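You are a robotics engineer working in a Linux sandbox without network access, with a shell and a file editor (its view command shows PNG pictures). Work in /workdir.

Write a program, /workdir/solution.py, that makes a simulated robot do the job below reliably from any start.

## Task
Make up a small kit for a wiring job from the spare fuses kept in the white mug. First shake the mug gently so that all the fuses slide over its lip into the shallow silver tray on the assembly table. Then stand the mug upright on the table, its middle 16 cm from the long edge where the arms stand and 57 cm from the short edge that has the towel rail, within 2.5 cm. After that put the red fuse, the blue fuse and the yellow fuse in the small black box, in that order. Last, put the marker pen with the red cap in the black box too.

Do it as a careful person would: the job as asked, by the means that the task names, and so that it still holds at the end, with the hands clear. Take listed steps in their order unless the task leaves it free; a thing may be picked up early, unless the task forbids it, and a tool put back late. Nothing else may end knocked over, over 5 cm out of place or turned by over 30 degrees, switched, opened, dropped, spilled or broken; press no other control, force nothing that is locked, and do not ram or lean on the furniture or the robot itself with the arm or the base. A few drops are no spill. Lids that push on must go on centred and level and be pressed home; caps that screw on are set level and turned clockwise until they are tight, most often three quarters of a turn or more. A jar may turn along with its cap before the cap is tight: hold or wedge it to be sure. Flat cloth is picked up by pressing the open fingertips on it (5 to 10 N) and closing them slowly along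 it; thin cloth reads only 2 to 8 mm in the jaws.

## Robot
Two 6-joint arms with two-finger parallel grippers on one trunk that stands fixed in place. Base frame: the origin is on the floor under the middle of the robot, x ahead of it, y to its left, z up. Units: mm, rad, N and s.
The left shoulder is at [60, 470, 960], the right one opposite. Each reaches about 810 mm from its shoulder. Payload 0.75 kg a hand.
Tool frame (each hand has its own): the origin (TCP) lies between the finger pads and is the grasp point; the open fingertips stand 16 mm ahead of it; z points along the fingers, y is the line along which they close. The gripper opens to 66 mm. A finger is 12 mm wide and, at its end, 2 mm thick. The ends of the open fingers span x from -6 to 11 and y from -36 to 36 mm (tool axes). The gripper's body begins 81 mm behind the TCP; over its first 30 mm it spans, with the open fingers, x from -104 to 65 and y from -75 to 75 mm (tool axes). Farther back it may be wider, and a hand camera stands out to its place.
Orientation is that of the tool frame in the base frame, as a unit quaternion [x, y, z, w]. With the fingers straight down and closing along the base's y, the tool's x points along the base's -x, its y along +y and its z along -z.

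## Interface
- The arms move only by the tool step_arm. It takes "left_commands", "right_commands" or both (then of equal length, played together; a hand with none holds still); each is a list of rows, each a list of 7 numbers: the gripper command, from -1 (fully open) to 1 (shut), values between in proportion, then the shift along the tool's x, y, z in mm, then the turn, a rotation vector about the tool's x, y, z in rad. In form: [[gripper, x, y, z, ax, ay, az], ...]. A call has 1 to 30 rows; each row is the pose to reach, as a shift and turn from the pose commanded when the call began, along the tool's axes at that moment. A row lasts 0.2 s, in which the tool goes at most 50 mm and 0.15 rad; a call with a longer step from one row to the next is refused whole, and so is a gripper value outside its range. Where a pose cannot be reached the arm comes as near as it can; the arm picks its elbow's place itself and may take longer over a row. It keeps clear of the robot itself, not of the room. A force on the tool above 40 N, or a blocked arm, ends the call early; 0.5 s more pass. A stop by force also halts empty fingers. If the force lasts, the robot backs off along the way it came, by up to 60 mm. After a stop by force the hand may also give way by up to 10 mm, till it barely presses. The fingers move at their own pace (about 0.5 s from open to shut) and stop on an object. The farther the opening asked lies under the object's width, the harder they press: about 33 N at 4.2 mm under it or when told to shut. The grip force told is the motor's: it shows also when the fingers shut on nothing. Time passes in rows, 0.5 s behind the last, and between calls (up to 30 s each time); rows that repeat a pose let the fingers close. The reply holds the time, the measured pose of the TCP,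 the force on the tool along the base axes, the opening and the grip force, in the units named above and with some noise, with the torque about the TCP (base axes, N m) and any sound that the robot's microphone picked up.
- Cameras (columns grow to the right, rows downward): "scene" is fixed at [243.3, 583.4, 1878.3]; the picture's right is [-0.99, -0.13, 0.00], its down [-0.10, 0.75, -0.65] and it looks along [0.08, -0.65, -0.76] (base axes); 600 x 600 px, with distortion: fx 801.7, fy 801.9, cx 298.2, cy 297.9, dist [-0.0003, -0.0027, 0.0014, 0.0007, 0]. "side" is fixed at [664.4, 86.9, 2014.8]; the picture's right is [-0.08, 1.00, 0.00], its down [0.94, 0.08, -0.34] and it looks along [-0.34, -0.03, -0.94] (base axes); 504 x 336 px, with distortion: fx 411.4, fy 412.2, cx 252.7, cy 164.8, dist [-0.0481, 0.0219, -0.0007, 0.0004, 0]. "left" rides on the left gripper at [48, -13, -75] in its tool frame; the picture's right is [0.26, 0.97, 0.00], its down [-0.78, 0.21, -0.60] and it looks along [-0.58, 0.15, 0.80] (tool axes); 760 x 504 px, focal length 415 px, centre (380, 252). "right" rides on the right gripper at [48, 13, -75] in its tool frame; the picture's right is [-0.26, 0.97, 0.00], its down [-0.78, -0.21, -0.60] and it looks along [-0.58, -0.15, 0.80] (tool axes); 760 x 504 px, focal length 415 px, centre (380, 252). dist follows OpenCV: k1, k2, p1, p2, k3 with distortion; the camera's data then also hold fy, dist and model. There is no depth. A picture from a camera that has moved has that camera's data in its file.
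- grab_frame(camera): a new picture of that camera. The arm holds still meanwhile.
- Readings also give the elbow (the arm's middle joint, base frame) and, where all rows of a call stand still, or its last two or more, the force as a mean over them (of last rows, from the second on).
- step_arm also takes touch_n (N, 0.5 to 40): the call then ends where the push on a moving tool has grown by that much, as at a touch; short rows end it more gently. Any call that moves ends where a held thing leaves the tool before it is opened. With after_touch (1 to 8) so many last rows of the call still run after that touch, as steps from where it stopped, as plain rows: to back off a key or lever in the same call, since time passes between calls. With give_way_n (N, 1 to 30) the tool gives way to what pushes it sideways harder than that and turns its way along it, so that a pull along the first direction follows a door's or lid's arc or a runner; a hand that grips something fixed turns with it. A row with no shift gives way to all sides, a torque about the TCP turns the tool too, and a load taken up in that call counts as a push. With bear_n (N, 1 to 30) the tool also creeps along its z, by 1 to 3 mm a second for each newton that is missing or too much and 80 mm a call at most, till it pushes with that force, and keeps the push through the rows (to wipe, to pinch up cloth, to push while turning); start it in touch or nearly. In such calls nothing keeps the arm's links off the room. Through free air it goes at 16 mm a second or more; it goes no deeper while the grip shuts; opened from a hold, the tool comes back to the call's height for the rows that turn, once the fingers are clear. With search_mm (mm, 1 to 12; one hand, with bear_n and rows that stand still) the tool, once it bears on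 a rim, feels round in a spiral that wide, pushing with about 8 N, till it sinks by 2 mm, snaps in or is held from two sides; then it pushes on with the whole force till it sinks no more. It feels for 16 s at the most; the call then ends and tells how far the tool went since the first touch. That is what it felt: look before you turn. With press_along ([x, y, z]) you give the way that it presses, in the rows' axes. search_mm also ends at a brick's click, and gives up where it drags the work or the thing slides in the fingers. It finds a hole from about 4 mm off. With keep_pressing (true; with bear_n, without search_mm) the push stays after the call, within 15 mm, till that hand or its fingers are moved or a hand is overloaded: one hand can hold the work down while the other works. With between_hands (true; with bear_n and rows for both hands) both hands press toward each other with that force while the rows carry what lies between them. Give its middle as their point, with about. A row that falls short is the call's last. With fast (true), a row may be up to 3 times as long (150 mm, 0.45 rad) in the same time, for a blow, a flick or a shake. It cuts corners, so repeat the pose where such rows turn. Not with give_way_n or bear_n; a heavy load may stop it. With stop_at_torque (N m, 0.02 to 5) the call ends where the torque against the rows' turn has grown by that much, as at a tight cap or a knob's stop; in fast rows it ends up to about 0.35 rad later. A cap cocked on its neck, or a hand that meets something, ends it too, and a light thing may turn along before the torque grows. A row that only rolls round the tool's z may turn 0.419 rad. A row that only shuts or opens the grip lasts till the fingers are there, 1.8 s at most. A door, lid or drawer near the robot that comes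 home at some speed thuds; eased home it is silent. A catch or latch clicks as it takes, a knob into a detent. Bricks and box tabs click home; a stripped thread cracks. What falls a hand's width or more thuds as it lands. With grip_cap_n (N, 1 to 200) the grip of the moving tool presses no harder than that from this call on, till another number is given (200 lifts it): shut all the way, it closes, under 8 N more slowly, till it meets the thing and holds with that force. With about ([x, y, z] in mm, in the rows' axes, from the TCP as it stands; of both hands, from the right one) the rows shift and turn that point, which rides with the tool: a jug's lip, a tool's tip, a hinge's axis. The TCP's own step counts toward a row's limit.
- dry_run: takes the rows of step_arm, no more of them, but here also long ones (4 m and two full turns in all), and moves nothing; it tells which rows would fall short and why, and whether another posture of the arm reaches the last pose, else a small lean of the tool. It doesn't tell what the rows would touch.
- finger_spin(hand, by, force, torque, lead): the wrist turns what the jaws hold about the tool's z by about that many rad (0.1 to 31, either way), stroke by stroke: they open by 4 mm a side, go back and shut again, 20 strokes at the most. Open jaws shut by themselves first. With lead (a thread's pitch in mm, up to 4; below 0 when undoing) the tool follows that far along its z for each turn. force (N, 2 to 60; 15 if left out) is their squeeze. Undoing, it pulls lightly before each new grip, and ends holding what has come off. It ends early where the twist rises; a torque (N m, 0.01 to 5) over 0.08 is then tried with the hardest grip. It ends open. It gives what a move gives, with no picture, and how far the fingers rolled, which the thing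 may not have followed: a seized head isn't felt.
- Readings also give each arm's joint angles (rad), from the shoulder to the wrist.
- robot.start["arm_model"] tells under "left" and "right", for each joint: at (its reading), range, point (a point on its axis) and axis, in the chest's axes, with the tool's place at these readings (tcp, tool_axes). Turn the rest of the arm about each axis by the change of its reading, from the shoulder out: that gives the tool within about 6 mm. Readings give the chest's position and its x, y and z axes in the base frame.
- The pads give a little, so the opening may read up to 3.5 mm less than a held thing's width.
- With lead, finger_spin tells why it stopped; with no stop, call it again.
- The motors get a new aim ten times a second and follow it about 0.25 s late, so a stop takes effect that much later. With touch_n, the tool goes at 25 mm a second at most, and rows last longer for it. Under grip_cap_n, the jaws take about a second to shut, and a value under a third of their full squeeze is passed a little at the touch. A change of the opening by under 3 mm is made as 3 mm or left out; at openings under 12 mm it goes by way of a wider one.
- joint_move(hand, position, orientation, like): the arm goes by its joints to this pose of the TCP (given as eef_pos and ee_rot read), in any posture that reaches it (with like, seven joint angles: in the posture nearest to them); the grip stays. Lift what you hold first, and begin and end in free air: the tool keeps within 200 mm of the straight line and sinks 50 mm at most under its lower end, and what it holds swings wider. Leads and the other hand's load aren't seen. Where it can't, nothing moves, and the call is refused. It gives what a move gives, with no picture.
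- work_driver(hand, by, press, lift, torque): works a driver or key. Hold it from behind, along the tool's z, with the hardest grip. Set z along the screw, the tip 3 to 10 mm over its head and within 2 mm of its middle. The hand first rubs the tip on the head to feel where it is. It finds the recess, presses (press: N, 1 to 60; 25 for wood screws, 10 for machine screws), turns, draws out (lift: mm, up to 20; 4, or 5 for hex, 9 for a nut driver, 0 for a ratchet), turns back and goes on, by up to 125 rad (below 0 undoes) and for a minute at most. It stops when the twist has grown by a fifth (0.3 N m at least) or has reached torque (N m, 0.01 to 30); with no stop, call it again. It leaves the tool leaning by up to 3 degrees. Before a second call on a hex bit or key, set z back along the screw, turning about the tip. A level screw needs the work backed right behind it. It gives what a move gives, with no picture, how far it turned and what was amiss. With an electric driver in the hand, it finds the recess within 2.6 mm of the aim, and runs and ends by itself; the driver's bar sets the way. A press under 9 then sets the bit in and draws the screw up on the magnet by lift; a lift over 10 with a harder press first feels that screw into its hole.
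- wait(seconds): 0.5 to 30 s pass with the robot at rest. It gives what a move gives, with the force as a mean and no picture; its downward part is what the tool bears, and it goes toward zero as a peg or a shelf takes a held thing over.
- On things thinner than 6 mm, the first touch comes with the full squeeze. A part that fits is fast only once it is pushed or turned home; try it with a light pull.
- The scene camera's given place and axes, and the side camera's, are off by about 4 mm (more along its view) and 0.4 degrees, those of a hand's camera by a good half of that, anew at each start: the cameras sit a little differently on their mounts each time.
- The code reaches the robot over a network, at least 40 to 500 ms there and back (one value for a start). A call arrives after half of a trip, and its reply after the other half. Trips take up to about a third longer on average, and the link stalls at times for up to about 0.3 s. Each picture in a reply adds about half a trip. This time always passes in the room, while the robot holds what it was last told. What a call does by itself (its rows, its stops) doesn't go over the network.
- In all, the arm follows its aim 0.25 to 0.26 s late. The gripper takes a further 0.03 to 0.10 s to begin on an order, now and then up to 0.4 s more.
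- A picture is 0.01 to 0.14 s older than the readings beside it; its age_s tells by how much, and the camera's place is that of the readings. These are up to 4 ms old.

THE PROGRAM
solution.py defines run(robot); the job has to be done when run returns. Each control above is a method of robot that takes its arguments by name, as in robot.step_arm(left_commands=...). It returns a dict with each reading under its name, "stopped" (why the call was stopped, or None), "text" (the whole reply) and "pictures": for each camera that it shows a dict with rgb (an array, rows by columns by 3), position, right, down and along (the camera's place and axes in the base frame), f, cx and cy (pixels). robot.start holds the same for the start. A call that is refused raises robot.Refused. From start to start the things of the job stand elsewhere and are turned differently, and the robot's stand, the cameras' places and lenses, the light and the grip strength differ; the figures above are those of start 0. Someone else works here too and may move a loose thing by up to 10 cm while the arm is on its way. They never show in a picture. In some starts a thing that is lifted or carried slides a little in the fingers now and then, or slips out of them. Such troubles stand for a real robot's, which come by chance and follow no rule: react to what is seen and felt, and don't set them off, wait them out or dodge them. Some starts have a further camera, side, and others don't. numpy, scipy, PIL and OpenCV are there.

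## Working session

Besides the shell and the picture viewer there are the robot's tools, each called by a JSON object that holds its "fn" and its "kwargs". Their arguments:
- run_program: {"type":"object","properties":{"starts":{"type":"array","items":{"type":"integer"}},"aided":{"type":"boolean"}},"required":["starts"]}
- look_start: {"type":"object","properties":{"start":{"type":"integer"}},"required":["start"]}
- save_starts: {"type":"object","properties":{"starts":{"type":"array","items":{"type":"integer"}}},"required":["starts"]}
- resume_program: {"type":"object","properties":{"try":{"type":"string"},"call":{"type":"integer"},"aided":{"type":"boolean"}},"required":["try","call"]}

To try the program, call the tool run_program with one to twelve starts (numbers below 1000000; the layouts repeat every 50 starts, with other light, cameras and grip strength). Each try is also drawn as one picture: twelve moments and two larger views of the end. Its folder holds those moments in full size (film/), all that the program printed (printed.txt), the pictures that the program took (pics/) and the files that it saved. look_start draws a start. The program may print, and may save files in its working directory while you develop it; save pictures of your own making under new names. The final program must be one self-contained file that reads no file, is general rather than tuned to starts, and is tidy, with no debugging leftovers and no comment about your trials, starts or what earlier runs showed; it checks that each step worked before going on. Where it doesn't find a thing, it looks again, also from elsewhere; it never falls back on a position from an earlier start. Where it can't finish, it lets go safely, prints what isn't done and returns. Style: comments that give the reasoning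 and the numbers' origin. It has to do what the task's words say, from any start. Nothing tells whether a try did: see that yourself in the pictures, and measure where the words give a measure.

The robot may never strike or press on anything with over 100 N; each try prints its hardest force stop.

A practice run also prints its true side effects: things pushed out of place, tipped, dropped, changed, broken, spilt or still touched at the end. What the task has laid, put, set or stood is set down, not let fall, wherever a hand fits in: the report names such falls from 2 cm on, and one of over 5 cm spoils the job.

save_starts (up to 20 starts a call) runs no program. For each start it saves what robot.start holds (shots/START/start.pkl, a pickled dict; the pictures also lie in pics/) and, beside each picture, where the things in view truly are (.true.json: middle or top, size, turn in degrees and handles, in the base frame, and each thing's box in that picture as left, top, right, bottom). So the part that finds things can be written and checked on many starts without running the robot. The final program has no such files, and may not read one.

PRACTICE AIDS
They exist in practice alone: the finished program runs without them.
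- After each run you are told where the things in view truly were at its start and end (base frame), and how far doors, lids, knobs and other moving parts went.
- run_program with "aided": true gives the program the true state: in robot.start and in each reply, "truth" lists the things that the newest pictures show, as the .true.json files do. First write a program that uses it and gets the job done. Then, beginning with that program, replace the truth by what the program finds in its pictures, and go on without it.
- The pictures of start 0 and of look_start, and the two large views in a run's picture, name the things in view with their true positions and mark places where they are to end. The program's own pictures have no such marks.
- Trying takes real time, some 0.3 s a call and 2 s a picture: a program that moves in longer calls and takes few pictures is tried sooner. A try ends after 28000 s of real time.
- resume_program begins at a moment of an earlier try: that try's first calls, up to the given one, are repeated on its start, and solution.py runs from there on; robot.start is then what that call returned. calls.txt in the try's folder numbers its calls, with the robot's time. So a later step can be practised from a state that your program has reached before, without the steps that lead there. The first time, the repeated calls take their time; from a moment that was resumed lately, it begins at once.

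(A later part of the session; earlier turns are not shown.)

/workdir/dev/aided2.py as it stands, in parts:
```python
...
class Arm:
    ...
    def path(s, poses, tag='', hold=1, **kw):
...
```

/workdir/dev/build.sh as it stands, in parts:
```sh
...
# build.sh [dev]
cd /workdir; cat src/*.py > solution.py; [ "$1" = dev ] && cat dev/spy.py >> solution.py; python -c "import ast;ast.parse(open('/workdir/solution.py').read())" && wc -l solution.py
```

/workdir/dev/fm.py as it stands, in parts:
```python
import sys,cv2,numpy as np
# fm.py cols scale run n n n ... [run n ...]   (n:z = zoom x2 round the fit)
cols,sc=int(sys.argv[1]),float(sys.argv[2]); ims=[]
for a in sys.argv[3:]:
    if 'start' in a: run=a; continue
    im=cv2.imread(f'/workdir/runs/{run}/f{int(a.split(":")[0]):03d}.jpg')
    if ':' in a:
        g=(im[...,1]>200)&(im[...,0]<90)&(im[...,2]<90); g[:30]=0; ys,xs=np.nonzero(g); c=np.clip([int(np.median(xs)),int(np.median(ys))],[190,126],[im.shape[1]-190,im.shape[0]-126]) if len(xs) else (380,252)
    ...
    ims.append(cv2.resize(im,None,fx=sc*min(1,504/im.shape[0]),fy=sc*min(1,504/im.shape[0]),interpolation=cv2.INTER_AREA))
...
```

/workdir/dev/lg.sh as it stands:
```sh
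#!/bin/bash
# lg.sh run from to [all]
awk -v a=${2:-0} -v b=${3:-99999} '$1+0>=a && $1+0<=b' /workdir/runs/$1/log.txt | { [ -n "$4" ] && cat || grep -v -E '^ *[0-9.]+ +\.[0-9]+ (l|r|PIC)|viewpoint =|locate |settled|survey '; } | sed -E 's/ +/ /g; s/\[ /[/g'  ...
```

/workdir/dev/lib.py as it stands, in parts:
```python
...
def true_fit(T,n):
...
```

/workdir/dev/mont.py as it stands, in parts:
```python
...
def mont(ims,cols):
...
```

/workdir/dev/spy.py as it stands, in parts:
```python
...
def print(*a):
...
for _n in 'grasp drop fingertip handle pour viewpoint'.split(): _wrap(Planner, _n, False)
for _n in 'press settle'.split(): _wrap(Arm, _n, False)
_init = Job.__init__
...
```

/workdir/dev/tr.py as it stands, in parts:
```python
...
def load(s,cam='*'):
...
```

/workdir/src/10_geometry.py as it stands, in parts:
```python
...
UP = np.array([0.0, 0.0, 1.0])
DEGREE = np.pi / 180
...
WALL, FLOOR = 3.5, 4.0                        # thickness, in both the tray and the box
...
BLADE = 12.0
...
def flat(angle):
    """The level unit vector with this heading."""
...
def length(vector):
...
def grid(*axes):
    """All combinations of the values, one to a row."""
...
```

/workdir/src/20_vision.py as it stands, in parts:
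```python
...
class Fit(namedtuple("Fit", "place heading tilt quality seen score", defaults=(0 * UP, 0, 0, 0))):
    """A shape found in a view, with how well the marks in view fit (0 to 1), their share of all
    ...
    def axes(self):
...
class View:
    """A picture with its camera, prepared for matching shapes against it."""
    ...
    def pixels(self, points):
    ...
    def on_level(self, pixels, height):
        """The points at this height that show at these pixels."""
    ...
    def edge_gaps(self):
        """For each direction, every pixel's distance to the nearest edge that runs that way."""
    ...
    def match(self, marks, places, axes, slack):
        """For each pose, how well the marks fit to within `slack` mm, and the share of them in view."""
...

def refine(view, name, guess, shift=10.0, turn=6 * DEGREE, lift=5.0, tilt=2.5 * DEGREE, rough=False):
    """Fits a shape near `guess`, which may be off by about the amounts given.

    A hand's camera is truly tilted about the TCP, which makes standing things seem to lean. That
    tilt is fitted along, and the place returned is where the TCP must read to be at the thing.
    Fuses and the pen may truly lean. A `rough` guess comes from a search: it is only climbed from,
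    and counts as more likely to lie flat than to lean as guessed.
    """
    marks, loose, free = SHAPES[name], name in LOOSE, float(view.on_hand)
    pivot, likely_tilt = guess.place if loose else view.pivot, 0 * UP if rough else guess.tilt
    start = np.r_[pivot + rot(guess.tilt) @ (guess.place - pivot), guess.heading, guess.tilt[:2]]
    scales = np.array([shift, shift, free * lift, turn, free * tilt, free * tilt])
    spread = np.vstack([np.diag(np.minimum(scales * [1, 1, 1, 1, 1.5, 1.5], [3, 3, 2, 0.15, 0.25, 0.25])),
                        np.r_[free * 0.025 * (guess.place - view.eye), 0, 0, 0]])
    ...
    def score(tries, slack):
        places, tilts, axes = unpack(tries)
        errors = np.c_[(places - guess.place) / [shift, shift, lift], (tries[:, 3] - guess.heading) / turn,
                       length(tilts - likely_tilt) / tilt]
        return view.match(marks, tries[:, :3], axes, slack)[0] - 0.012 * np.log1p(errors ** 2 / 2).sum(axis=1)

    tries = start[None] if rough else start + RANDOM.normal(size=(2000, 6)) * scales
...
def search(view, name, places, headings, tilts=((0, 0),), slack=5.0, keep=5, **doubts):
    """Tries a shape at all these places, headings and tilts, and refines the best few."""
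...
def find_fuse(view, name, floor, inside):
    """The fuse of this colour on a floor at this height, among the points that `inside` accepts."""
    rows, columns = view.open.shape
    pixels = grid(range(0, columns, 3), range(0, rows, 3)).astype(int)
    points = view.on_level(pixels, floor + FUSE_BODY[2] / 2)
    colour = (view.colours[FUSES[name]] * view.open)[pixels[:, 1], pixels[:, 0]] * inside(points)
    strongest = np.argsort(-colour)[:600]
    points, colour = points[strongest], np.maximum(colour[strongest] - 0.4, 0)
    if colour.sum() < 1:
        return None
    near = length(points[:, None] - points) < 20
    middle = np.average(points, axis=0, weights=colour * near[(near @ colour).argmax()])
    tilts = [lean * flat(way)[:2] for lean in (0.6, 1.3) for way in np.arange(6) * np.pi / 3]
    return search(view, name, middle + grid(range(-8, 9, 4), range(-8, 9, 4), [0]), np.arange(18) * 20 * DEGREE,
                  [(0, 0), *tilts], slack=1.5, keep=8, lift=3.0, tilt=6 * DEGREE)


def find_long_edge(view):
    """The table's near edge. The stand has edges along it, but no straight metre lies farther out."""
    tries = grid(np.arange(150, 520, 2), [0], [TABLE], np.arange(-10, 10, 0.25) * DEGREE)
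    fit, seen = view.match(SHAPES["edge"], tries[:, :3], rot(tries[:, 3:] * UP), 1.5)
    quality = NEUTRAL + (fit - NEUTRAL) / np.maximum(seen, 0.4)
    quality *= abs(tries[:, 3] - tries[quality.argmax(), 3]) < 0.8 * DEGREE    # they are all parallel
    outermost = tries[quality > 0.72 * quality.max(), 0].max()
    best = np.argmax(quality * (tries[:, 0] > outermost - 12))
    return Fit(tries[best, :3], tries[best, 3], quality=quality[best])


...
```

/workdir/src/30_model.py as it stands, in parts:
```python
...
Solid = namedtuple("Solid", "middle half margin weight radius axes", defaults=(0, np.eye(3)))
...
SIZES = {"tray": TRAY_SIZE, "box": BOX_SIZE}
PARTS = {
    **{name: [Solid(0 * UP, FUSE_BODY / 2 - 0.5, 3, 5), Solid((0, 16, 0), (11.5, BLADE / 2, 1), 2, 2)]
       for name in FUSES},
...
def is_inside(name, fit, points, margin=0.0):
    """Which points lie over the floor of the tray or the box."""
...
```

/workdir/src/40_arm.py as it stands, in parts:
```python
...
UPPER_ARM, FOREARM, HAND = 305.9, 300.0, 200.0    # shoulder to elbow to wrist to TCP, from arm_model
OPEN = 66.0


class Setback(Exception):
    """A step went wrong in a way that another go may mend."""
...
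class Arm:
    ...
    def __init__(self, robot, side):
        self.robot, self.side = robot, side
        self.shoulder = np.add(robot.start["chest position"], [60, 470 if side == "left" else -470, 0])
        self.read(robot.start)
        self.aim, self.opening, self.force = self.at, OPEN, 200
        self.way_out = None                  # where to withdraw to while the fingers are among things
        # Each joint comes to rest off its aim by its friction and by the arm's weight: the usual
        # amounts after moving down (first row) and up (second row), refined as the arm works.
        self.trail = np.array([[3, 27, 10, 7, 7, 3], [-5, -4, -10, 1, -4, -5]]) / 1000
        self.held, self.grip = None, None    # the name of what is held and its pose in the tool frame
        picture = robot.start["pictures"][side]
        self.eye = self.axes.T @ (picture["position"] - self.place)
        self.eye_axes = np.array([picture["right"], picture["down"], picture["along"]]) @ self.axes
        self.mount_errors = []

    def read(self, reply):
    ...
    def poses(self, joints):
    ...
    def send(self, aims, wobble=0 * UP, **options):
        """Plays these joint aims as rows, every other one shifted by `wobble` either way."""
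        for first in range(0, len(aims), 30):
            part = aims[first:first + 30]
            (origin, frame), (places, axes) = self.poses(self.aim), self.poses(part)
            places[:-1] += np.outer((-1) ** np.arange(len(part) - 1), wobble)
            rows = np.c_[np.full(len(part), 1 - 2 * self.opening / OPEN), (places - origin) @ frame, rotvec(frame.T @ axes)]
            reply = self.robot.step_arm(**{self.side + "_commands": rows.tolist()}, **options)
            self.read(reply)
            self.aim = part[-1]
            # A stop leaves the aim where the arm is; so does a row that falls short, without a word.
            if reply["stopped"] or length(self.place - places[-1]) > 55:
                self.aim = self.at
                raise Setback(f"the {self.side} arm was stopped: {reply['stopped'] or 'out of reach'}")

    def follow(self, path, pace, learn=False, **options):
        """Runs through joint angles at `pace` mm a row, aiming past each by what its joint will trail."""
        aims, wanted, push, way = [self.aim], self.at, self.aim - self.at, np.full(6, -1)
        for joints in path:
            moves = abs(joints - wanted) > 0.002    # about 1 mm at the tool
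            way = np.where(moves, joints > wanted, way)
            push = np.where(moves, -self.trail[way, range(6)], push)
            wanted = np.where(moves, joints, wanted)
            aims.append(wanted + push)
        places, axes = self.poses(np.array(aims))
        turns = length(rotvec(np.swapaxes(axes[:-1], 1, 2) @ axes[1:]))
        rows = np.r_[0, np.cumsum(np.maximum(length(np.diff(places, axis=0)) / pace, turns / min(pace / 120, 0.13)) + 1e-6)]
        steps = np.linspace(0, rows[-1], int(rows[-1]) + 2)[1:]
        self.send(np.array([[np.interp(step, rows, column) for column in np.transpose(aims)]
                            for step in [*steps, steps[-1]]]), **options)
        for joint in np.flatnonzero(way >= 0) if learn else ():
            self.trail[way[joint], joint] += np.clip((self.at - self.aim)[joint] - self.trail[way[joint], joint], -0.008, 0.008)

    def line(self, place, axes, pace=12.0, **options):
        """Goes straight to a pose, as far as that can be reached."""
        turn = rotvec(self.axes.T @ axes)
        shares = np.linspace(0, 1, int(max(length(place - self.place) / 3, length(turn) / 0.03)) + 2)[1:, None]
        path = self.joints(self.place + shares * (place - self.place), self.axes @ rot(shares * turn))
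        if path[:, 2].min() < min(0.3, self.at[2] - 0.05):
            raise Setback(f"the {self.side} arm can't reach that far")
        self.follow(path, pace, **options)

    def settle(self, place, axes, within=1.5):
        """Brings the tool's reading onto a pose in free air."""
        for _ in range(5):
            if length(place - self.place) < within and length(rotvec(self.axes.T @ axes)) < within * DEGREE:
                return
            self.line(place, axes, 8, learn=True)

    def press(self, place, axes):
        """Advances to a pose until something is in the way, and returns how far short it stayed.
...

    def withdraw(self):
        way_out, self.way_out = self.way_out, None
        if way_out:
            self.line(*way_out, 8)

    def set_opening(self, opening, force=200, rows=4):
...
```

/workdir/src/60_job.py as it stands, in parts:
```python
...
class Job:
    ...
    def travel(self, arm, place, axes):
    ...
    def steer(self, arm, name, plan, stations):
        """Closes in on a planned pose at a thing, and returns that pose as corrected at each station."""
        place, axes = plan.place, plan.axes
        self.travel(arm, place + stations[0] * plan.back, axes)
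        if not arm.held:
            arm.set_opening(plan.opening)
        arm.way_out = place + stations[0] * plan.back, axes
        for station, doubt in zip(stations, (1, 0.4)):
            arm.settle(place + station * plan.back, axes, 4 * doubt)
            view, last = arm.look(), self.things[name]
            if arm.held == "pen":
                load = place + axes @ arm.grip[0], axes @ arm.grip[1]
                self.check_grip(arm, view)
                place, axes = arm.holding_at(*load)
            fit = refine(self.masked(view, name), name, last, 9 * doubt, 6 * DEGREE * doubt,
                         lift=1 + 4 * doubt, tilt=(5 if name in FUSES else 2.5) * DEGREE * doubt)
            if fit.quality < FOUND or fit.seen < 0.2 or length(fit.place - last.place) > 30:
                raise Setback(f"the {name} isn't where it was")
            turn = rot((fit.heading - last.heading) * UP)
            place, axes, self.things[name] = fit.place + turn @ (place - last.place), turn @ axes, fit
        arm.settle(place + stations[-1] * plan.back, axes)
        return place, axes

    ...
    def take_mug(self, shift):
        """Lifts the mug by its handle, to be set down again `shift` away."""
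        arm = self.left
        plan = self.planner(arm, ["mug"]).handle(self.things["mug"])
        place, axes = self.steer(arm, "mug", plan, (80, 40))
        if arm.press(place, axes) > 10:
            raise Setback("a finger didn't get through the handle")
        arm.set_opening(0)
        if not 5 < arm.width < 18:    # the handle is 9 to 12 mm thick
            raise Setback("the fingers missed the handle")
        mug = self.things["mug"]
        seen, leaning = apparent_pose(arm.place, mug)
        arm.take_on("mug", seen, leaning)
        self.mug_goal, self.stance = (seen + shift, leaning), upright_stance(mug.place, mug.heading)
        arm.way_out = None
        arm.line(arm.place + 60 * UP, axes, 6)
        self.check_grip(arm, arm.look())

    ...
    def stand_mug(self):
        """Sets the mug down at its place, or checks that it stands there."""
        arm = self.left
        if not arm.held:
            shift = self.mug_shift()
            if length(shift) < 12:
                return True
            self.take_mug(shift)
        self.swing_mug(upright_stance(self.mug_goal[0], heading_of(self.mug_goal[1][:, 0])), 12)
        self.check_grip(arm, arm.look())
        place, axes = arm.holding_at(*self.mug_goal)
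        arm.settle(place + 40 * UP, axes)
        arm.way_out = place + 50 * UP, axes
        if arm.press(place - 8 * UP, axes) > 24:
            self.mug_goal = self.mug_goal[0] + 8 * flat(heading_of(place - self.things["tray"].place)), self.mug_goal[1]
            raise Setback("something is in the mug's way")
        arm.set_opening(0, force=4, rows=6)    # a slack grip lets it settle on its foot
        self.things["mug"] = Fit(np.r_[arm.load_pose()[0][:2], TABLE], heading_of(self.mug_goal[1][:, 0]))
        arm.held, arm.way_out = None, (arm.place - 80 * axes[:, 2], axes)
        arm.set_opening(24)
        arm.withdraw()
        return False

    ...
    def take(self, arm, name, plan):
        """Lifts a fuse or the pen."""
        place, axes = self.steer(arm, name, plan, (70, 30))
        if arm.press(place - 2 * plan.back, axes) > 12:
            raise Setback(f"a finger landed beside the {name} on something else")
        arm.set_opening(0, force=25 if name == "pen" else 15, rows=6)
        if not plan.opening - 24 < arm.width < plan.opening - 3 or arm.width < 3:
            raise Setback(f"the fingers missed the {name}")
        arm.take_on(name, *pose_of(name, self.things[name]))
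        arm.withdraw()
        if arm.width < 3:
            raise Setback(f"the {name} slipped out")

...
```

```bash
cd /workdir && W=150 dev/lg.sh 014_start2 0 175 all | grep -v -E 'viewpoint|None' | head -150
```

```text
 0.0 get_bearings 
 0.0 .1 PIC scene
 0.0 .2 PIC side
 0.0 survey mug tray box pen
 0.0 .3 PIC scene
 0.0 #1 search mug [431.1 124.9 920. ] h 231 tilt [0. 0.] q 0.71 seen 0.92 ERR [0.1 -5.1 0.5] yaw 51.3 ttilt 0 0.9s
 0.0 #2 search tray [387.3 15.9 920. ] h -1 tilt [0. 0.] q 0.75 seen 0.83 ERR [4.3 -5.1 0. ] yaw -0.4 ttilt 0 0.4s
 0.0 #3 search box [392.4 -333.8 920. ] h 92 tilt [0. 0.] q 0.77 seen 0.87 ERR [5.4 -2.8 0.5] yaw -0.4 ttilt 0 0.5s
 0.0 #4 search pen [331.8 -149.7 929. ] h 277 tilt [0. 0.] q 0.77 seen 1.00 ERR [4.8 -5.7 0. ] yaw 0.4 ttilt 0 0.8s
 7.1 .4 l 4 [279.9 557.8 1162. ] F [1. -1. -8.] w 65.9 0.1 
 7.1 .5 PIC left
 7.1 #5 search corner [264.7 725.6 919.4] h 0 tilt [-3.7 -0.1] q 0.77 seen 0.87 ERR [-5.3 25.6 -0.6] yaw 0.2 ttilt 0 0.3s
 11.2 .6 l 9 [272.8 713.9 978. ] F [2. 2. 8.] w 65.9 0.1 
 11.2 .7 PIC left
 11.2 #6 refine corner [262. 737.8 920.4] h 9 tilt [-2.2 -0.1] q 0.52 seen 0.54 ERR [-8. 37.8 0.4] yaw 9.0 ttilt 0 0.3s
 11.2 get_bearings = False 
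 11.2 get_bearings 
 15.9 .8 l 11 [298.2 469. 1157.3] F [2. 1. -10.] w 65.9 0.0 
 15.9 .9 PIC scene
 15.9 .10 PIC side
 15.9 survey mug tray box pen
 15.9 .11 PIC scene
 15.9 #7 search mug [431.3 125. 920. ] h 183 tilt [0. 0.] q 0.70 seen 0.92 ERR [0.3 -5. 0.5] yaw 2.8 ttilt 0 1.5s
 15.9 #8 search tray [387.5 16. 920. ] h -1 tilt [0. 0.] q 0.73 seen 0.83 ERR [4.5 -5. 0. ] yaw -0.5 ttilt 0 0.8s
 15.9 #9 search box [392.1 -333.5 920. ] h 93 tilt [0. 0.] q 0.77 seen 0.87 ERR [5.1 -2.5 0.5] yaw 0.6 ttilt 0 0.8s
 15.9 #10 search pen [331.9 -148.5 929. ] h 277 tilt [0. 0.] q 0.78 seen 1.00 ERR [4.9 -4.5 0. ] yaw -0.1 ttilt 0 1.3s
 24.9 .12 l 4 [280. 557.8 1159.5] F [-8. -4. -13.] w 65.9 0.1 
 24.9 .13 PIC left
 24.9 #11 search corner [266.2 710.3 916.8] h 1 tilt [-0.8 0.4] q 0.77 seen 0.88 ERR [-3.8 10.3 -3.2] yaw 0.5 ttilt 0 0.3s
 29.1 .14 l 9 [277.8 700.1 978.2] F [2. 1. 8.] w 65.9 0.1 
 29.1 .15 PIC left
 29.1 #12 refine corner [273.5 701.1 913.3] h -1 tilt [-1.4 0.6] q 0.79 seen 0.28 ERR [3.5 1.1 -6.7] yaw -1.1 ttilt 0 0.4s
 29.1 get_bearings = True 
 29.1 pour 
 29.1 mug_shift 
 29.1 survey mug tray
 33.9 .16 l 11 [298.6 474.4 1163.3] F [1. 1. -10.] w 65.9 0.2 
 33.9 .17 PIC scene
 33.9 #13 search mug [431.4 125.1 920. ] h 184 tilt [0. 0.] q 0.70 seen 0.92 ERR [0.4 -4.9 0.5] yaw 3.7 ttilt 0 1.4s
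 33.9 #14 search tray [387.3 15.7 920. ] h -1 tilt [0. 0.] q 0.73 seen 0.83 ERR [4.3 -5.3 0. ] yaw 0.2 ttilt 0 0.8s
 33.9 locate left mug
 40.1 .18 l 11 [342.7 186. 1053.1] F [2. -2. 8.] w 65.9 0.0 
 40.1 .19 PIC left
 40.1 #15 search mug [435.5 134.4 919.6] h 179 tilt [1. 0.8] q 0.74 seen 0.91 ERR [4.5 4.4 0.1] yaw -1.3 ttilt 0 1.0s
 40.1 mug_shift = [10.1 3.2 0. ] 
 40.1 take_mug [10.1 3.2 0. ]
 40.1 handle = Plan(0.0 at [362.5 137.7 976.6] h -91 p 30 open 28) 
 40.1 steer left mug Plan(0.0 at [362.5 137.7 976.6] h -91 p 30 open 28) 80 40
 45.4 .20 l 12 [365.3 209.6 1015.3] F [4. -1. 6.] w 65.9 0.0 
 47.3 .21 l 4 [365.7 209.6 1015. ] F [3. -1. 6.] w 28.1 0.1 
 47.3 settled [1.6 2.6 -1.6] 0.8 [[3, 27, 10, 7, 7, 3], [-5, -4, -10, 1, -4, -5]]
 47.3 .22 PIC left
 47.3 #16 refine mug [423.5 126.5 916.7] h 185 tilt [-0.5 2.8] q 0.86 seen 0.57 ERR [-7.5 -3.5 -2.8] yaw 4.6 ttilt 0 1.1s
 52.0 .23 l 9 [352.7 157.6 993.4] F [3. 0. 7.] w 28.1 0.2 
 52.0 settled [1.3 0.6 -0.3] 0.3 [[5, 27, 10, 14, 6, 3], [-5, 0, -14, 1, -4, -6]]
 52.0 .24 PIC left
 52.0 #17 refine mug [425.6 123.2 920.3] h 184 tilt [-0.7 2.3] q 0.85 seen 0.38 ERR [-5.4 -6.8 0.8] yaw 3.6 ttilt 0 0.9s
 55.4 .25 l 3 [352.1 154.8 997.6] F [-11. 5. -1.] w 28.1 0.1 
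 55.4 settled [-1.4 -0.2 0.3] 0.6 [[5, 27, 14, 14, 6, 0], [-5, -7, -14, 7, -12, -6]]
 55.4 steer = [352.7 120.4 977.3] [] 
 57.2 .26 l 4 [353.5 146.7 994.1] F [-11. 8. 0.] w 28.1 0.0 
 58.9 .27 l 4 [353.9 140. 989.4] F [-10. 8. 1.] w 28.1 0.1 
 60.6 .28 l 4 [354.2 132.3 986.4] F [-9. 8. 2.] w 28.1 0.0 
 62.4 .29 l 4 [354.5 125.1 982. ] F [-12. 8. 0.] w 28.1 0.1 
 64.5 .30 l 6 [352.4 120.6 973.3] F [3. -1. 6.] w 28.1 0.0 
 64.5 press = -1.8 | off [-0.3 0.2 -4. ]
 66.4 .31 l 4 [352.3 120.1 973.3] F [2. 2. 6.] w 14.8 28.4 
 70.4 .32 l 15 [352.2 119.7 1028.1] F [-0. -1. -14.] w 9.7 28.4 
 70.4 .33 PIC left
 70.4 check_grip left _
 70.4 #18 refine mug [422.7 122. 974.7] h -176 tilt [0.7 15.6] q 0.80 seen 0.17 ERR [-2. -4.3 13.2] yaw -6.4 ttilt 17 0.8s
 70.4 LOAD mug [400.2 121. 1008.6] tilt 15.6 true(last pic) {'centre': [406.0, 123.0, 1009.0], 'tilt': 17, 'yaw': -170.0}
 70.4 LOAD mug [400.2 121. 1008.6] tilt 15.6 true(last pic) {'centre': [406.0, 123.0, 1009.0], 'tilt': 17, 'yaw': -170.0}
 75.7 .34 r 13 [271.6 -106.3 1121. ] F [-4. -10. -6.] w 65.9 0.1 
 75.7 .35 PIC right
 75.7 #19 search tray [392.9 15.2 919.7] h 175 tilt [0.8 1.8] q 0.89 seen 0.83 ERR [9.9 -5.8 -0.3] yaw -4.0 ttilt 0 0.7s
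 75.7 pour = [] 0.8 
 75.7 swing_mug [464.6 125.7 0.1 0. 0. ] 12
 79.6 .36 l 4 [352.6 119.3 1021.6] F [16. -9. -3.] w 9.7 28.3 
 79.6 LOAD mug [404. 120.8 1014.8] tilt 1.5 true(last pic) {'centre': [407.0, 122.0, 1012.0], 'tilt': 17, 'yaw': -170.0}
 79.6 swing_mug [343.8 10.6 0.2 0. 1.5] 12
 84.6 .37 l 20 [290.8 -0.3 1071.4] F [2. -3. 3.] w 9.7 28.1 
 84.6 LOAD mug [290.4 -1.5 1019.5] tilt 84.2 true(last pic) {'centre': [407.0, 122.0, 1012.0], 'tilt': 17, 'yaw': -170.0}
 84.6 .38 PIC right
 84.6 #20 search tray [391.4 12.4 916.1] h 175 tilt [1.4 1.2] q 0.87 seen 0.53 ERR [8.4 -8.6 -3.9] yaw -3.6 ttilt 0 0.5s
 84.6 swing_mug [387.6 6.7 0.2 0. 1.7] 4
 93.3 .39 l 30 [366.8 3.9 1069.5] F [-10. 10. -2.] w 9.7 27.9 
 93.3 LOAD mug [354.7 -0.7 1019.3] tilt 97.8 true(last pic) {'centre': [295.0, -4.0, 1020.0], 'tilt': 86, 'yaw': -121.0}
 93.3 .40 PIC right
 93.3 #21 search tray [388.2 18.6 915.8] h 174 tilt [-0.8 0. ] q 0.86 seen 0.41 ERR [5.2 -2.4 -4.2] yaw -4.7 ttilt 0 0.5s
 93.3 swing_mug [343.8 10.6 0.2 0. 1.9] 4
 98.5 .41 l 13 [329.7 9. 1065. ] F [10. -9. -7.] w 9.7 27.5 
 98.5 LOAD mug [310.2 3.5 1017.2] tilt 106.4 true(last pic) {'centre': [359.0, -3.0, 1021.0], 'tilt': 99, 'yaw': -5.0}
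 98.5 .42 PIC right
 98.5 #22 search tray [387.7 15.9 915.9] h 175 tilt [0.1 0.2] q 0.86 seen 0.51 ERR [4.7 -5.1 -4.1] yaw -4.5 ttilt 0 0.5s
 98.5 swing_mug [387.6 6.7 0.2 0. 2. ] 4
 105.8 .43 l 23 [394.4 9.5 1072.8] F [-18. 10. -2.] w 9.7 28.1 
 105.8 LOAD mug [369.4 1.6 1028.1] tilt 113.8 true(last pic) {'centre': [315.0, 1.0, 1019.0], 'tilt': 108, 'yaw': 1.0}
 105.8 .44 PIC right
 105.8 #23 search tray [392.2 13.2 916.8] h -5 tilt [1. 1.5] q 0.88 seen 0.51 ERR [9.2 -7.8 -3.2] yaw -3.8 ttilt 0 0.3s
 105.8 swing_mug [343.8 10.6 0.2 0. 2.1] 4
 110.7 .45 l 14 [365.8 15.8 1063.9] F [16. -12. -8.] w 9.7 27.5 
 110.7 LOAD mug [334.6 7.1 1023.4] tilt 122.1 true(last pic) {'centre': [374.0, 0.0, 1031.0], 'tilt': 115, 'yaw': 8.0}
 110.7 .46 PIC right
 110.7 #24 search tray [387.3 13.2 911.2] h 175 tilt [1.4 -0.2] q 0.89 seen 0.49 ERR [4.3 -7.8 -8.8] yaw -4.4 ttilt 0 0.6s
 110.7 swing_mug [387.6 6.7 0.2 0. 2.3] 4
 117.7 .47 l 23 [426.3 17.5 1065.2] F [-18. 9. -0.] w 9.7 28.3 
 117.7 LOAD mug [390.5 6.8 1029.2] tilt 129.5 true(last pic) {'centre': [340.0, 5.0, 1026.0], 'tilt': 124, 'yaw': 8.0}
 117.7 swing_mug [387.6 6.7 0.2 0. 1.5] 12
 120.8 .48 l 11 [335.5 -3.7 1065.7] F [17. -14. -5.] w 9.7 27.9 
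 120.8 LOAD mug [335. -4.5 1013.8] tilt 84.2 true(last pic) {'centre': [340.0, 5.0, 1026.0], 'tilt': 124, 'yaw': 8.0}
 120.8 swing_mug [472.4 128.3 0.1 0. 0. ] 12
 125.8 .49 l 20 [363.5 127.1 1022.6] F [2. -2. 5.] w 9.7 28.2 
 125.8 LOAD mug [414.8 129. 1015.5] tilt 1.6 true(last pic) {'centre': [340.0, 5.0, 1026.0], 'tilt': 124, 'yaw': 8.0}
 125.8 locate right tray
 127.7 .50 r 5 [330.2 -42.6 1062.1] F [-14. -20. -12.] w 65.9 0.1 
 127.7 .51 PIC right
 127.7 #25 search tray [383.8 14.9 914.5] h 175 tilt [1.5 -0.6] q 0.93 seen 0.68 ERR [0.8 -6.1 -5.5] yaw -4.3 ttilt 0 0.7s
 127.7 fuses_in _ tray
 127.7 #26 find_fuse red fuse [400.6 33.7 916.1] h 224 tilt [-29.9 45.4] q 0.87 seen 1.00 ERR [9.4 -0.9 -17.7] yaw -5.2 ttilt 16 1.3s
 127.7 #27 find_fuse blue fuse [362.3 25.3 922.7] h 294 tilt [1.4 1.4] q 0.90 seen 1.00 ERR [2.8 -4.2 -5.4] yaw -4.7 ttilt 180 1.3s
 127.7 #28 find_fuse yellow fuse [392. -9.7 921.7] h 53 tilt [2.8 -0.2] q 0.92 seen 1.00 ERR [1.2 -6.1 -6.1] yaw -3.3 ttilt 0 1.3s
 127.7 fuses_in = red fuse blue fuse yellow fuse 
 127.7 TRUE fuses [([395.0, 30.0, 933.0], -41.0, 16), ([365.0, 32.0, 928.0], -61.0, 180), ([386.0, 0.0, 928.0], -124.0, 0)]
 127.7 pour = True 
 127.7 stand_mug 
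 127.7 swing_mug [472.4 128.3 0.1 0. 0. ] 12
 135.1 .52 l 4 [361.6 122.8 1027.1] F [0. -1. -13.] w 9.7 28.1 
 135.1 LOAD mug [413. 123.9 1020.4] tilt 0.9 true(last pic) {'centre': [422.0, 133.0, 1013.0], 'tilt': 6, 'yaw': -169.0}
 135.1 .53 PIC left
 135.1 check_grip left _
 135.1 #29 refine mug [431.6 125.3 973.7] h -177 tilt [-0.9 0.2] q 0.83 seen 0.17 ERR [-7.1 -6. 1.2] yaw -7.1 ttilt 5 0.6s
 135.1 LOAD mug [412.6 124.2 1021. ] tilt 0.9 true(last pic) {'centre': [420.0, 128.0, 1020.0], 'tilt': 5, 'yaw': -170.0}
 138.9 .54 l 7 [363.1 123.9 1006.9] F [1. -3. 4.] w 9.7 27.4 
 140.8 .55 l 5 [364.6 122.6 1009.9] F [0. 1. -10.] w 9.7 27.8 
 142.2 .56 l 2 [368. 123.7 1011.9] F [0. 1. -13.] w 9.7 28.3 
 143.5 .57 l 2 [367.1 123.1 1014.3] F [4. -2. -12.] w 9.7 28.1 
 145.1 .58 l 3 [363.7 123. 1013.8] F [13. -10. -4.] w 9.7 28.0 
 145.1 settled [-2.1 -0.1 0.3] 0.5 [[5, 34, 17, 11, -2, -8], [-5, -2, -3, 11, -8, -10]]
 147.9 .59 l 9 [363.6 121.6 1003.5] F [3. 2. 5.] w 9.7 27.9 
 149.6 .60 l 4 [366.7 124.7 993. ] F [2. -1. 4.] w 9.7 27.6 
 151.3 .61 l 4 [365.7 122.6 984.2] F [2. 0. 4.] w 9.7 27.8 
 153.1 .62 l 4 [366.8 120.6 981. ] F [1. 0. 8.] w 9.7 28.2 
 155.0 .63 l 5 [368.4 119.2 981.2] F [-12. 9. -1.] w 9.7 28.4 
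 155.0 press = 15.6 | off [2.6 -3.9 15.7]
 157.1 .64 l 6 [369.9 118.2 982.4] F [-5. 6. 2.] w 10.1 3.7 
 159.9 .65 l 4 [369.1 118.1 982. ] F [-1. 0. -0.] w 24.1 0.2 
 163.4 .66 l 13 [357.8 186.5 1026.1] F [13. -9. -2.] w 24.1 0.0 
 163.4 stand_mug = False 
 163.4 stand_mug 
```

```bash
cd /workdir && python - <<'EOF'
import re
def sub(path, old, new):
    s=open(path).read(); assert s.count(old)==1,(path,old[:60],s.count(old)); open(path,'w').write(s.replace(old,new))
A='src/40_arm.py'
sub(A,'''OPEN = 66.0
''','''OPEN = 66.0
# Where a joint turns back, friction holds it until its aim has crossed this much slack, or a little more.
SLACK = np.array([4, 24, 14, 4, 6, 5]) / 1000
''')
sub(A,'''        # Each joint comes to rest off its aim by its friction and by the arm's weight: the usual
        # amounts after moving down (first row) and up (second row), refined as the arm works.
        self.trail = np.array([[3, 27, 10, 7, 7, 3], [-5, -4, -10, 1, -4, -5]]) / 1000
''','''        self.sense = np.zeros(6)             # in which each joint was last driven
''')
sub(A,'''                self.aim = self.at
                raise''','''                self.aim, self.sense = self.at, np.zeros(6)
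                raise''')
s=open(A).read()
a=s.index('    def follow('); b=s.index('        places, axes = self.poses(np.array(aims))')
s=s[:a]+'''    def follow(self, path, pace, **options):
        """Runs through joint angles at `pace` mm a row. The soft joints trail their aims, so each aim
        keeps the lead that it has now, and jumps the slack where its joint has to turn back."""
        aims, wanted, lead = [self.aim], self.at, self.aim - self.at
        for joints in path:
            moves = abs(joints - wanted) > 0.002    # about 1 mm at the tool
            sense = np.where(moves, np.sign(joints - wanted), self.sense)
            wanted, lead, self.sense = np.where(moves, joints, wanted), lead + (sense - self.sense) * SLACK / 2, sense
            aims.append(wanted + lead)
'''+s[b:]
a=s.index('        for joint in np.flatnonzero(way >= 0)'); b=s.index('\n    def line(')
s=s[:a]+s[b:]
a=s.index('    def settle('); b=s.index('    def withdraw(')
s=s[:a]+'''    def press(self, place, axes, back=UP):
        """Advances to a pose from the direction `back` until something is in the way, and returns how
        far short it stayed.

        The force reading is mostly friction, so a touch is told by the tool staying behind. The arm
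        gives by 1 to 2 N a mm, and stages of 7 mm keep a touch light.
        """
        distance = (self.place - place) @ back
        for left in np.linspace(distance, 0, int(abs(distance) / 7) + 2)[1:]:
            self.line(place + left * back, axes, 4)
            if (self.place - place) @ back > left + 3.5:    # friction may do that once, but not twice
                before = self.place
                self.line(self.place - 3 * back, axes, 4)
                if (before - self.place) @ back < 1:
                    break
        return (self.place - place) @ back

'''+s[b:]
open(A,'w').write(s)

J='src/60_job.py'
sub(J,'''        for station, doubt in zip(stations, (1, 0.4)):
            arm.settle(place + station * plan.back, axes, 4 * doubt)
''','''        for station, doubt in zip(stations, (1, 0.4)):
            arm.line(place + station * plan.back, axes, 8)
''')
sub(J,'''        arm.settle(place + stations[-1] * plan.back, axes)
        return place, axes''','''        return place, axes''')
sub(J,"self.travel(arm, place + stations[0] * plan.back, axes)","self.travel(arm, place + (stations[0] + 15) * plan.back, axes)")
sub(J,"if arm.press(place, axes) > 10:","if arm.press(place, axes, plan.back) > 10:")
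sub(J,"        arm.settle(place + 40 * UP, axes)\n","        arm.line(place + 30 * UP, axes, 8)\n")
sub(J,"if arm.press(place - 2 * plan.back, axes) > 12:","if arm.press(place - 2 * plan.back, axes, plan.back) > 8:")
sub('src/30_model.py',"Solid((0, 16, 0), (11.5, BLADE / 2, 1), 2, 2)]","Solid((0, 16, 0), (11.5, BLADE / 2, 3.5), 3, 5)]")
sub(J,'''        place, axes = self.steer(arm, name, plan, (70, 30))
        arm.press(place - 5 * UP, axes)
''','''        place, axes = self.steer(arm, name, plan._replace(opening=44), (70, 35))    # shut, they would hide it
        arm.set_opening(0)
        arm.press(place - 5 * UP, axes)
''')
D='dev/spy.py'
sub(D,"for _n in 'press settle'.split()","for _n in 'press'.split()")
EOF
cat dev/t_fuse.py dev/data.py dev/tr.py dev/t_corner.py; cat runs/014_start2/calls.txt | head -5
```

```text
from lib import *
ims=[]
for run in sys.argv[2:]:
    for e in entries(run):
        if e['tag'] not in('tray_far','fuse_hover'): continue
        v=view_of(e); t=true_fit(e['T'],'tray'); t0=time.time()
        if e['tag']=='tray_far':
            t=search(v,'tray',t.place+grid(np.arange(-24,25,8),np.arange(-24,25,8),[0]),t.heading+np.arange(-2,3)*5*DEGREE); v.level(t.tilt); out=fs(t,true_fit(e['T'],'tray'))
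        else: out=''
        ins=lambda P:(abs((P-t.place)@rot(t.heading*UP))[:,:2]<TRAY_SIZE[:2]/2+5).all(1)
        im=canvas(v,2); P=[]; print(run[4:],e['i'],e['tag'],out)
        for n in FUSES:
            f=find_fuse(v,n,t.place[2]+FLOOR,ins)
            if f is None: continue
            c=f.place+6*f.axes[:,1]; o=min(e['T']['fuses'],key=lambda o:length(o['centre']-c))
            d=c-o['centre']-(t.place-true_fit(e['T'],'tray').place)
            print('    ',n[0],d,'yaw %.0f tilt %.0f/%d q %.2f seen %.2f s %.2f'%(np.degrees(wrap(f.heading-np.radians(o['yaw']),np.pi/2)),np.degrees(length(f.tilt)),o['tilt'],f.quality,f.seen,f.score),'z',o['centre'][2])
            draw(v,n,f,im,sc=2); P.append(v.pixels(f.place)*2)
        if P:
            c=np.clip(np.mean(P,0),[300,200],[1220,800]).astype(int); k=1 if e['tag']=='fuse_hover' else 0.55
            ims.append(cv2.resize(im[c[1]-int(200*k):c[1]+int(200*k),c[0]-int(300*k):c[0]+int(300*k)],(390,260),interpolation=cv2.INTER_AREA))
print('%.1f'%(time.time()-t0))
cv2.imwrite('../v/a.png',mont([ims[i] for i in eval(sys.argv[1])],4))
import pickle,cv2,glob,sys,numpy as np
sys.path.insert(0,'/workdir/dev')
from tr import truth_of
from scipy.spatial.transform import Rotation as Rot
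def entries(run):
    T={}
    for i,e in enumerate(pickle.load(open(f'/workdir/runs/{run}/log.pkl','rb'))):
        t=truth_of(e['truth']); T={**T,**t}; e['T']=T; e['i']=i; e['run']=run
        yield e
def pic(e):
    p=dict(e['pic']); p['rgb']=cv2.imdecode(p.pop('png'),1); return p
def hand(e):
    if e['cam'] not in('left','right'): return None
    r=e['read'];h=e['cam']
    return np.array(r[h+'_eef_pos']),Rot.from_quat(r[h+'_ee_rot']).as_matrix(),r[h+'_width']
import json,glob,numpy as np
def truth_of(items):
    T={'fuses':[]}
    for o in items:
        n=o['name'] if o['name']!='parts tray' else ('tray' if o['size'][2]<40 else 'box')
        if n=='fuse': T['fuses'].append(o)
        else: T[n]=o
    return T
def load(s,cam='*'):
    it=[]
    for f in sorted(glob.glob(f'/workdir/shots/{s}/pics/*{cam}.true.json')):
        d=json.load(open(f)); it+=d if isinstance(d,list) else d.get('things',d.get('truth'))
    return truth_of(it)
from lib import *
ims=[]
M=SHAPES["corner"]
for run in sys.argv[1:]:
    for e in entries(run):
        if not e['tag'].startswith('corner'): continue
        t=Fit(true_corner(e['T']),0.); v=view_of(e); t0=time.time()
        if e['tag']=='corner_far':
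            f=search(v,M,t.place[:2]+grid(np.arange(-40,41,5),np.arange(-200,201,5)),np.radians([-4,-2,0,2,4]))
        else: f=refine(v,M,f,8,4*DEGREE,4)
        print(run[4:],e['tag'],fs(f,t),t.place,'%.1f'%(time.time()-t0)); ims.append(draw(v,M,f))
cv2.imwrite('../v/a.png',cv2.resize(mont(ims[:6],3),None,fx=.7,fy=.7,interpolation=cv2.INTER_AREA))
1 0.3 s grab_frame
2 1.4 s grab_frame
3 2.3 s grab_frame
4 7.1 s step_arm
5 7.5 s grab_frame
```

```bash
cd /workdir && python - <<'EOF'
def sub(path, old, new):
    s=open(path).read(); assert s.count(old)==1,(path,old[:60],s.count(old)); open(path,'w').write(s.replace(old,new))
V='src/20_vision.py'
sub(V,"tilt=2.5 * DEGREE, rough=False):","tilt=2.5 * DEGREE, floor=0.0, rough=False):")
sub(V,"""    Fuses and the pen may truly lean. A `rough`""","""    Fuses and the pen may truly lean, but not into the `floor`. A `rough`""")
sub(V,"""        return view.match(marks, tries[:, :3], axes, slack)[0] - 0.012 * np.log1p(errors ** 2 / 2).sum(axis=1)
""","""        sunk = np.maximum(floor - places[:, 2] - (axes[:, 2] @ marks[:, :3].T - abs(marks[:, 9])).min(axis=1) - 5, 0)
        return view.match(marks, tries[:, :3], axes, slack)[0] - 0.012 * (np.log1p(errors ** 2 / 2).sum(axis=1) + sunk)
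""")
s=open(V).read()
a=s.index("    middle = np.average(points, axis=0"); b=s.index("def find_long_edge")
s=s[:a]+'''    middle = view.pixels(np.average(points, axis=0, weights=colour * near[(near @ colour).argmax()]))[None]
    fits = [search(view, name, view.on_level(middle, floor + height) + grid(range(-8, 9, 4), range(-8, 9, 4), [0]),
                   np.arange(18) * 20 * DEGREE, [lean * flat(way)[:2] for way in np.arange(6 if lean else 1) * np.pi / 3],
                   slack=1.5, keep=3, lift=3.0, tilt=6 * DEGREE, floor=floor)
            for lean, height in ((0, 4), (0.5, 9), (1.3, 12))]    # flat, propped on something, on edge
    return max(fits, key=lambda fit: fit.score)


'''+s[b:]
open(V,'w').write(s)
EOF
cat > dev/rl.py <<'EOF'
from lib import *
def fits(run):
    png=None
    for e in pickle.load(open(f'/workdir/runs/{run}/fits.pkl','rb')):
        if e['png'] is not None: png=e['png']
        e['png']=png; e['things']={n:Fit(*x) for n,x in e['things'].items()}; e['fit']=Fit(*e['fit']); e['run']=run
        yield e
def view(e):
    rgb=cv2.imdecode(e['png'],1)
    v=View(dict(rgb=rgb,position=e['eye'],right=e['axes'][0],down=e['axes'][1],along=e['axes'][2],f=e['focal'][0],fy=e['focal'][1],cx=e['middle'][0],cy=e['middle'][1]))
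    v.open=np.unpackbits(e['open'])[:v.open.size].reshape(v.open.shape).copy(); v.pivot,v.on_hand=e['pivot'],e['on_hand']; v.gaps=v.edge_gaps()
    return v
EOF
cat > dev/t_fuse2.py <<'EOF'
from rl import *
for run in sys.argv[1:]:
  for e in fits(run):
    if e['f']!='find_fuse': continue
    th=e['things']; cont=min(SIZES,key=lambda c:length(th[c].place-e['fit'].place)); t=th[cont]
    if not e['T']['fuses']: continue
    c=e['fit'].place+6*e['fit'].axes[:,1]; o=min(e['T']['fuses'],key=lambda o:length(o['centre']-c))
    if 'all' not in sys.argv[0] and min(o['tilt'],180-o['tilt'])<3 and length(e['fit'].tilt)<.15: continue
    v=view(e); t0=time.time(); f=find_fuse(v,e['name'],t.place[2]+FLOOR,lambda P:is_inside(cont,t,P,8))
    T=dict(e['T']); off=t.place-true_fit(T,cont).place
    d=lambda f:'%s tilt %3.0f q %.2f s %.2f'%(f.place+6*f.axes[:,1]-o['centre']-off,np.degrees(length(f.tilt)),f.quality,f.score)
    print(run,e['n'],e['name'][0],cont,'true',o['tilt'],o['centre'][2],'old',d(e['fit']),'| new',d(f),'%.1fs'%(time.time()-t0),flush=True)
EOF
export OMP_NUM_THREADS=1 OPENBLAS_NUM_THREADS=1; cd dev && (python t_fuse2.py 014_start2 > /tmp/a.txt &  python t_fuse.py "range(4)" 011_start0 011_start1 011_start17 011_start2 011_start34 011_start4 011_start5 011_start6 009_start3 > /tmp/b.txt; wait); cat /tmp/a.txt; grep -v -E 'tilt [0-4]/(0|180) ' /tmp/b.txt | grep -B1 '^  ' | cut -c1-150; grep -c '^  ' /tmp/b.txt
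```

```text
014_start2 26 r tray true 16 933.0 old [  8.6   5.2 -12.3] tilt  54 q 0.87 s 0.80 | new [-4.3  5.8  5.9] tilt  59 q 0.83 s 0.77 0.8s
014_start2 35 r tray true 16 933.0 old [  5.1   6.5 -10.2] tilt  62 q 0.86 s 0.80 | new [ 3.4  2.  -1.3] tilt  26 q 0.81 s 0.78 0.8s
014_start2 41 r tray true 16 933.0 old [ 6.3  1.9 -7.1] tilt  56 q 0.86 s 0.81 | new [3.5 0.7 2.1] tilt  29 q 0.83 s 0.80 0.8s
014_start2 48 r tray true 17 933.0 old [ 4.   4.3 -8.1] tilt  62 q 0.86 s 0.81 | new [-0.  -1.5  1.6] tilt  63 q 0.84 s 0.79 0.9s
014_start2 54 r tray true 17 933.0 old [ 3.6  4.  -7.9] tilt  63 q 0.86 s 0.81 | new [-0.2 -1.2  1.6] tilt  63 q 0.84 s 0.78 0.8s
014_start2 61 r tray true 19 933.0 old [ 2.2  3.1 -0.6] tilt  30 q 0.82 s 0.78 | new [ 0.3 -1.8  1.6] tilt  65 q 0.85 s 0.80 1.2s
014_start2 70 r tray true 15 932.0 old [ 2.7  2.2 -2.6] tilt   9 q 0.81 s 0.80 | new [ 2.7  2.3 -2.7] tilt   9 q 0.81 s 0.80 1.3s
014_start2 139 r box true 0 928.0 old [ 11.2 -36.5   5. ] tilt  85 q 0.85 s 0.79 | new [  8.8 -34.7  13.2] tilt  85 q 0.84 s 0.79 1.0s
014_start2 140 b box true 180 928.0 old [-0.2  1.2  5.6] tilt  54 q 0.84 s 0.79 | new [-0.3  0.6 -0.8] tilt   1 q 0.77 s 0.77 0.8s
014_start2 141 y box true 0 928.0 old [ 9.7 -0.5  1. ] tilt  94 q 0.79 s 0.73 | new [12.5  4.5  8.5] tilt  84 q 0.77 s 0.71 0.8s
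start4 24 tray_far err [-3.5  3.4 -0.7] yaw   0.5 tilt [ 1.7 -0. ] q 0.91 seen 0.73 s 0.77
     r [ 4.9  3.9 -4.3] yaw -1 tilt 8/168 q 0.91 seen 1.00 s 0.90 z 932.0
     b [ 6.7  3.1 -5. ] yaw 1 tilt 11/15 q 0.85 seen 1.00 s 0.84 z 932.0
start4 25 fuse_hover 
     r [-3.   2.8  1.9] yaw 1 tilt 10/168 q 0.95 seen 0.95 s 0.89 z 932.0
     b [ 1.4  1.2 -2.5] yaw -0 tilt 15/15 q 0.82 seen 1.00 s 0.80 z 932.0
     y [-4.1 13.6  5.2] yaw 9 tilt 43/180 q 1.00 seen 0.59 s 0.71 z 928.0
--
start4 33 fuse_hover 
     b [-0.4 13.   5.2] yaw -1 tilt 34/0 q 0.70 seen 1.00 s 0.66 z 928.0
     y [ 1.  -3.   4.1] yaw 32 tilt 30/180 q 0.79 seen 0.94 s 0.74 z 928.0
start4 36 tray_far err [-3.4  5.2 -4.4] yaw   1.2 tilt [ 2.  -0.8] q 0.89 seen 0.71 s 0.74
     b [ 2.7  0.1 -0.9] yaw 1 tilt 6/0 q 0.85 seen 1.00 s 0.85 z 928.0
start4 37 fuse_hover 
     b [-0.4 18.3  1.8] yaw 0 tilt 27/0 q 0.78 seen 1.00 s 0.75 z 928.0
     y [-2.2 15.5 -1.5] yaw -4 tilt 6/180 q 0.85 seen 0.80 s 0.75 z 928.0
--
start4 48 fuse_hover 
     b [-3.6  1.  11.3] yaw -2 tilt 37/0 q 0.74 seen 1.00 s 0.69 z 928.0
start6 24 tray_far err [ 2.7  9.3 -4.1] yaw  -2.3 tilt [-1.  -3.3] q 0.92 seen 0.76 s 0.78
     r [ 3.1  0.8 -4.9] yaw 1 tilt 17/159 q 0.96 seen 1.00 s 0.94 z 933.0
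start6 25 fuse_hover 
     r [ 4.1  8.3 -4.9] yaw -1 tilt 11/159 q 0.97 seen 1.00 s 0.96 z 933.0
--
start6 32 tray_far err [ 2.4 10.7 -0.9] yaw  -2.7 tilt [-1.6 -2.7] q 0.91 seen 0.73 s 0.76
     y [ 3.8 -0.  -0.4] yaw -1 tilt 5/0 q 0.91 seen 1.00 s 0.90 z 928.0
start6 33 fuse_hover 
     r [-3.   7.   7.4] yaw 9 tilt 79/180 q 0.99 seen 0.27 s 0.51 z 928.0
start6 36 tray_far err [-0.2  7.1 -3.3] yaw  -1.7 tilt [-0.6 -3.8] q 0.92 seen 0.74 s 0.77
     b [ 0.9  1.  -1.2] yaw -1 tilt 5/180 q 0.93 seen 1.00 s 0.92 z 928.0
start6 37 fuse_hover 
     r [10.5  2.9 10.3] yaw -45 tilt 80/180 q 0.96 seen 0.47 s 0.61 z 928.0
--
start3 23 tray_far err [ 4.4 -7.9 -7.7] yaw  -0.4 tilt [-3.3 -0.8] q 0.91 seen 0.83 s 0.81
     b [-7.1  2.   7.8] yaw -45 tilt 56/0 q 0.69 seen 1.00 s 0.65 z 928.0
     y [-12.2   5.1   8.9] yaw 41 tilt 63/0 q 0.73 seen 1.00 s 0.68 z 928.0
start3 24 fuse_hover 
     r [ 1.9 -7.  -2. ] yaw -0 tilt 7/180 q 0.89 seen 1.00 s 0.86 z 944.0
     b [ 6.8 -1.1  5.5] yaw -41 tilt 5/0 q 0.65 seen 1.00 s 0.65 z 928.0
     y [-9.1  1.2  8.5] yaw 22 tilt 73/0 q 0.77 seen 1.00 s 0.71 z 928.0
--
start3 33 fuse_hover 
     b [ 3.9 -7.1 -2.2] yaw -2 tilt 8/180 q 0.97 seen 1.00 s 0.96 z 936.0
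--
start3 42 fuse_hover 
     y [ 2.9 -8.2 -2. ] yaw -1 tilt 6/0 q 0.96 seen 1.00 s 0.95 z 928.0
start3 46 tray_far err [ 7.2 -9.6 -6.5] yaw  -0.3 tilt [-2.8  0.4] q 0.91 seen 0.78 s 0.78
     y [1.4 1.  1.1] yaw -3 tilt 5/0 q 0.91 seen 1.00 s 0.91 z 928.0
start3 47 fuse_hover 
     y [ 2.7 -8.  -1.5] yaw -2 tilt 8/0 q 0.95 seen 1.00 s 0.93 z 928.0
start3 51 tray_far err [ 6.2 -9.2 -7.2] yaw  -0.4 tilt [-2.8  0. ] q 0.90 seen 0.81 s 0.80
     y [-0.4  0.6  4.1] yaw -3 tilt 5/0 q 0.91 seen 1.00 s 0.91 z 928.0
start3 52 fuse_hover 
     y [ 2.9 -7.8 -2.1] yaw -0 tilt 5/0 q 0.95 seen 1.00 s 0.94 z 928.0
start3 56 tray_far err [  7.4 -10.3  -6.5] yaw  -0.5 tilt [-2.6  0.5] q 0.91 seen 0.81 s 0.80
     y [-0.6  0.7  4.4] yaw -2 tilt 6/0 q 0.93 seen 1.00 s 0.92 z 928.0
start3 57 fuse_hover 
     y [ 3.  -7.5 -2.1] yaw -0 tilt 6/0 q 0.95 seen 1.00 s 0.94 z 928.0
75
```

```bash
cd /workdir && python dev/fm.py 3 0.6 014_start2 48:z 61:z 70:z 139:z 140:z 141:z && python - <<'EOF'
import sys; sys.path.insert(0,'/workdir/dev')
from rl import *
ims=[]
for e in fits('014_start2'):
    if e['n'] in (26,48,61,28,27,140):
        v=view(e); c=v.pixels(e['fit'].place).astype(int); ims.append(cv2.resize(v.rgb[c[1]-50:c[1]+50,c[0]-55:c[0]+55,::-1],None,fx=4,fy=4,interpolation=cv2.INTER_CUBIC))
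cv2.imwrite('/workdir/v/b.png',mont(ims,3))
EOF
```

```text
(no output)
```

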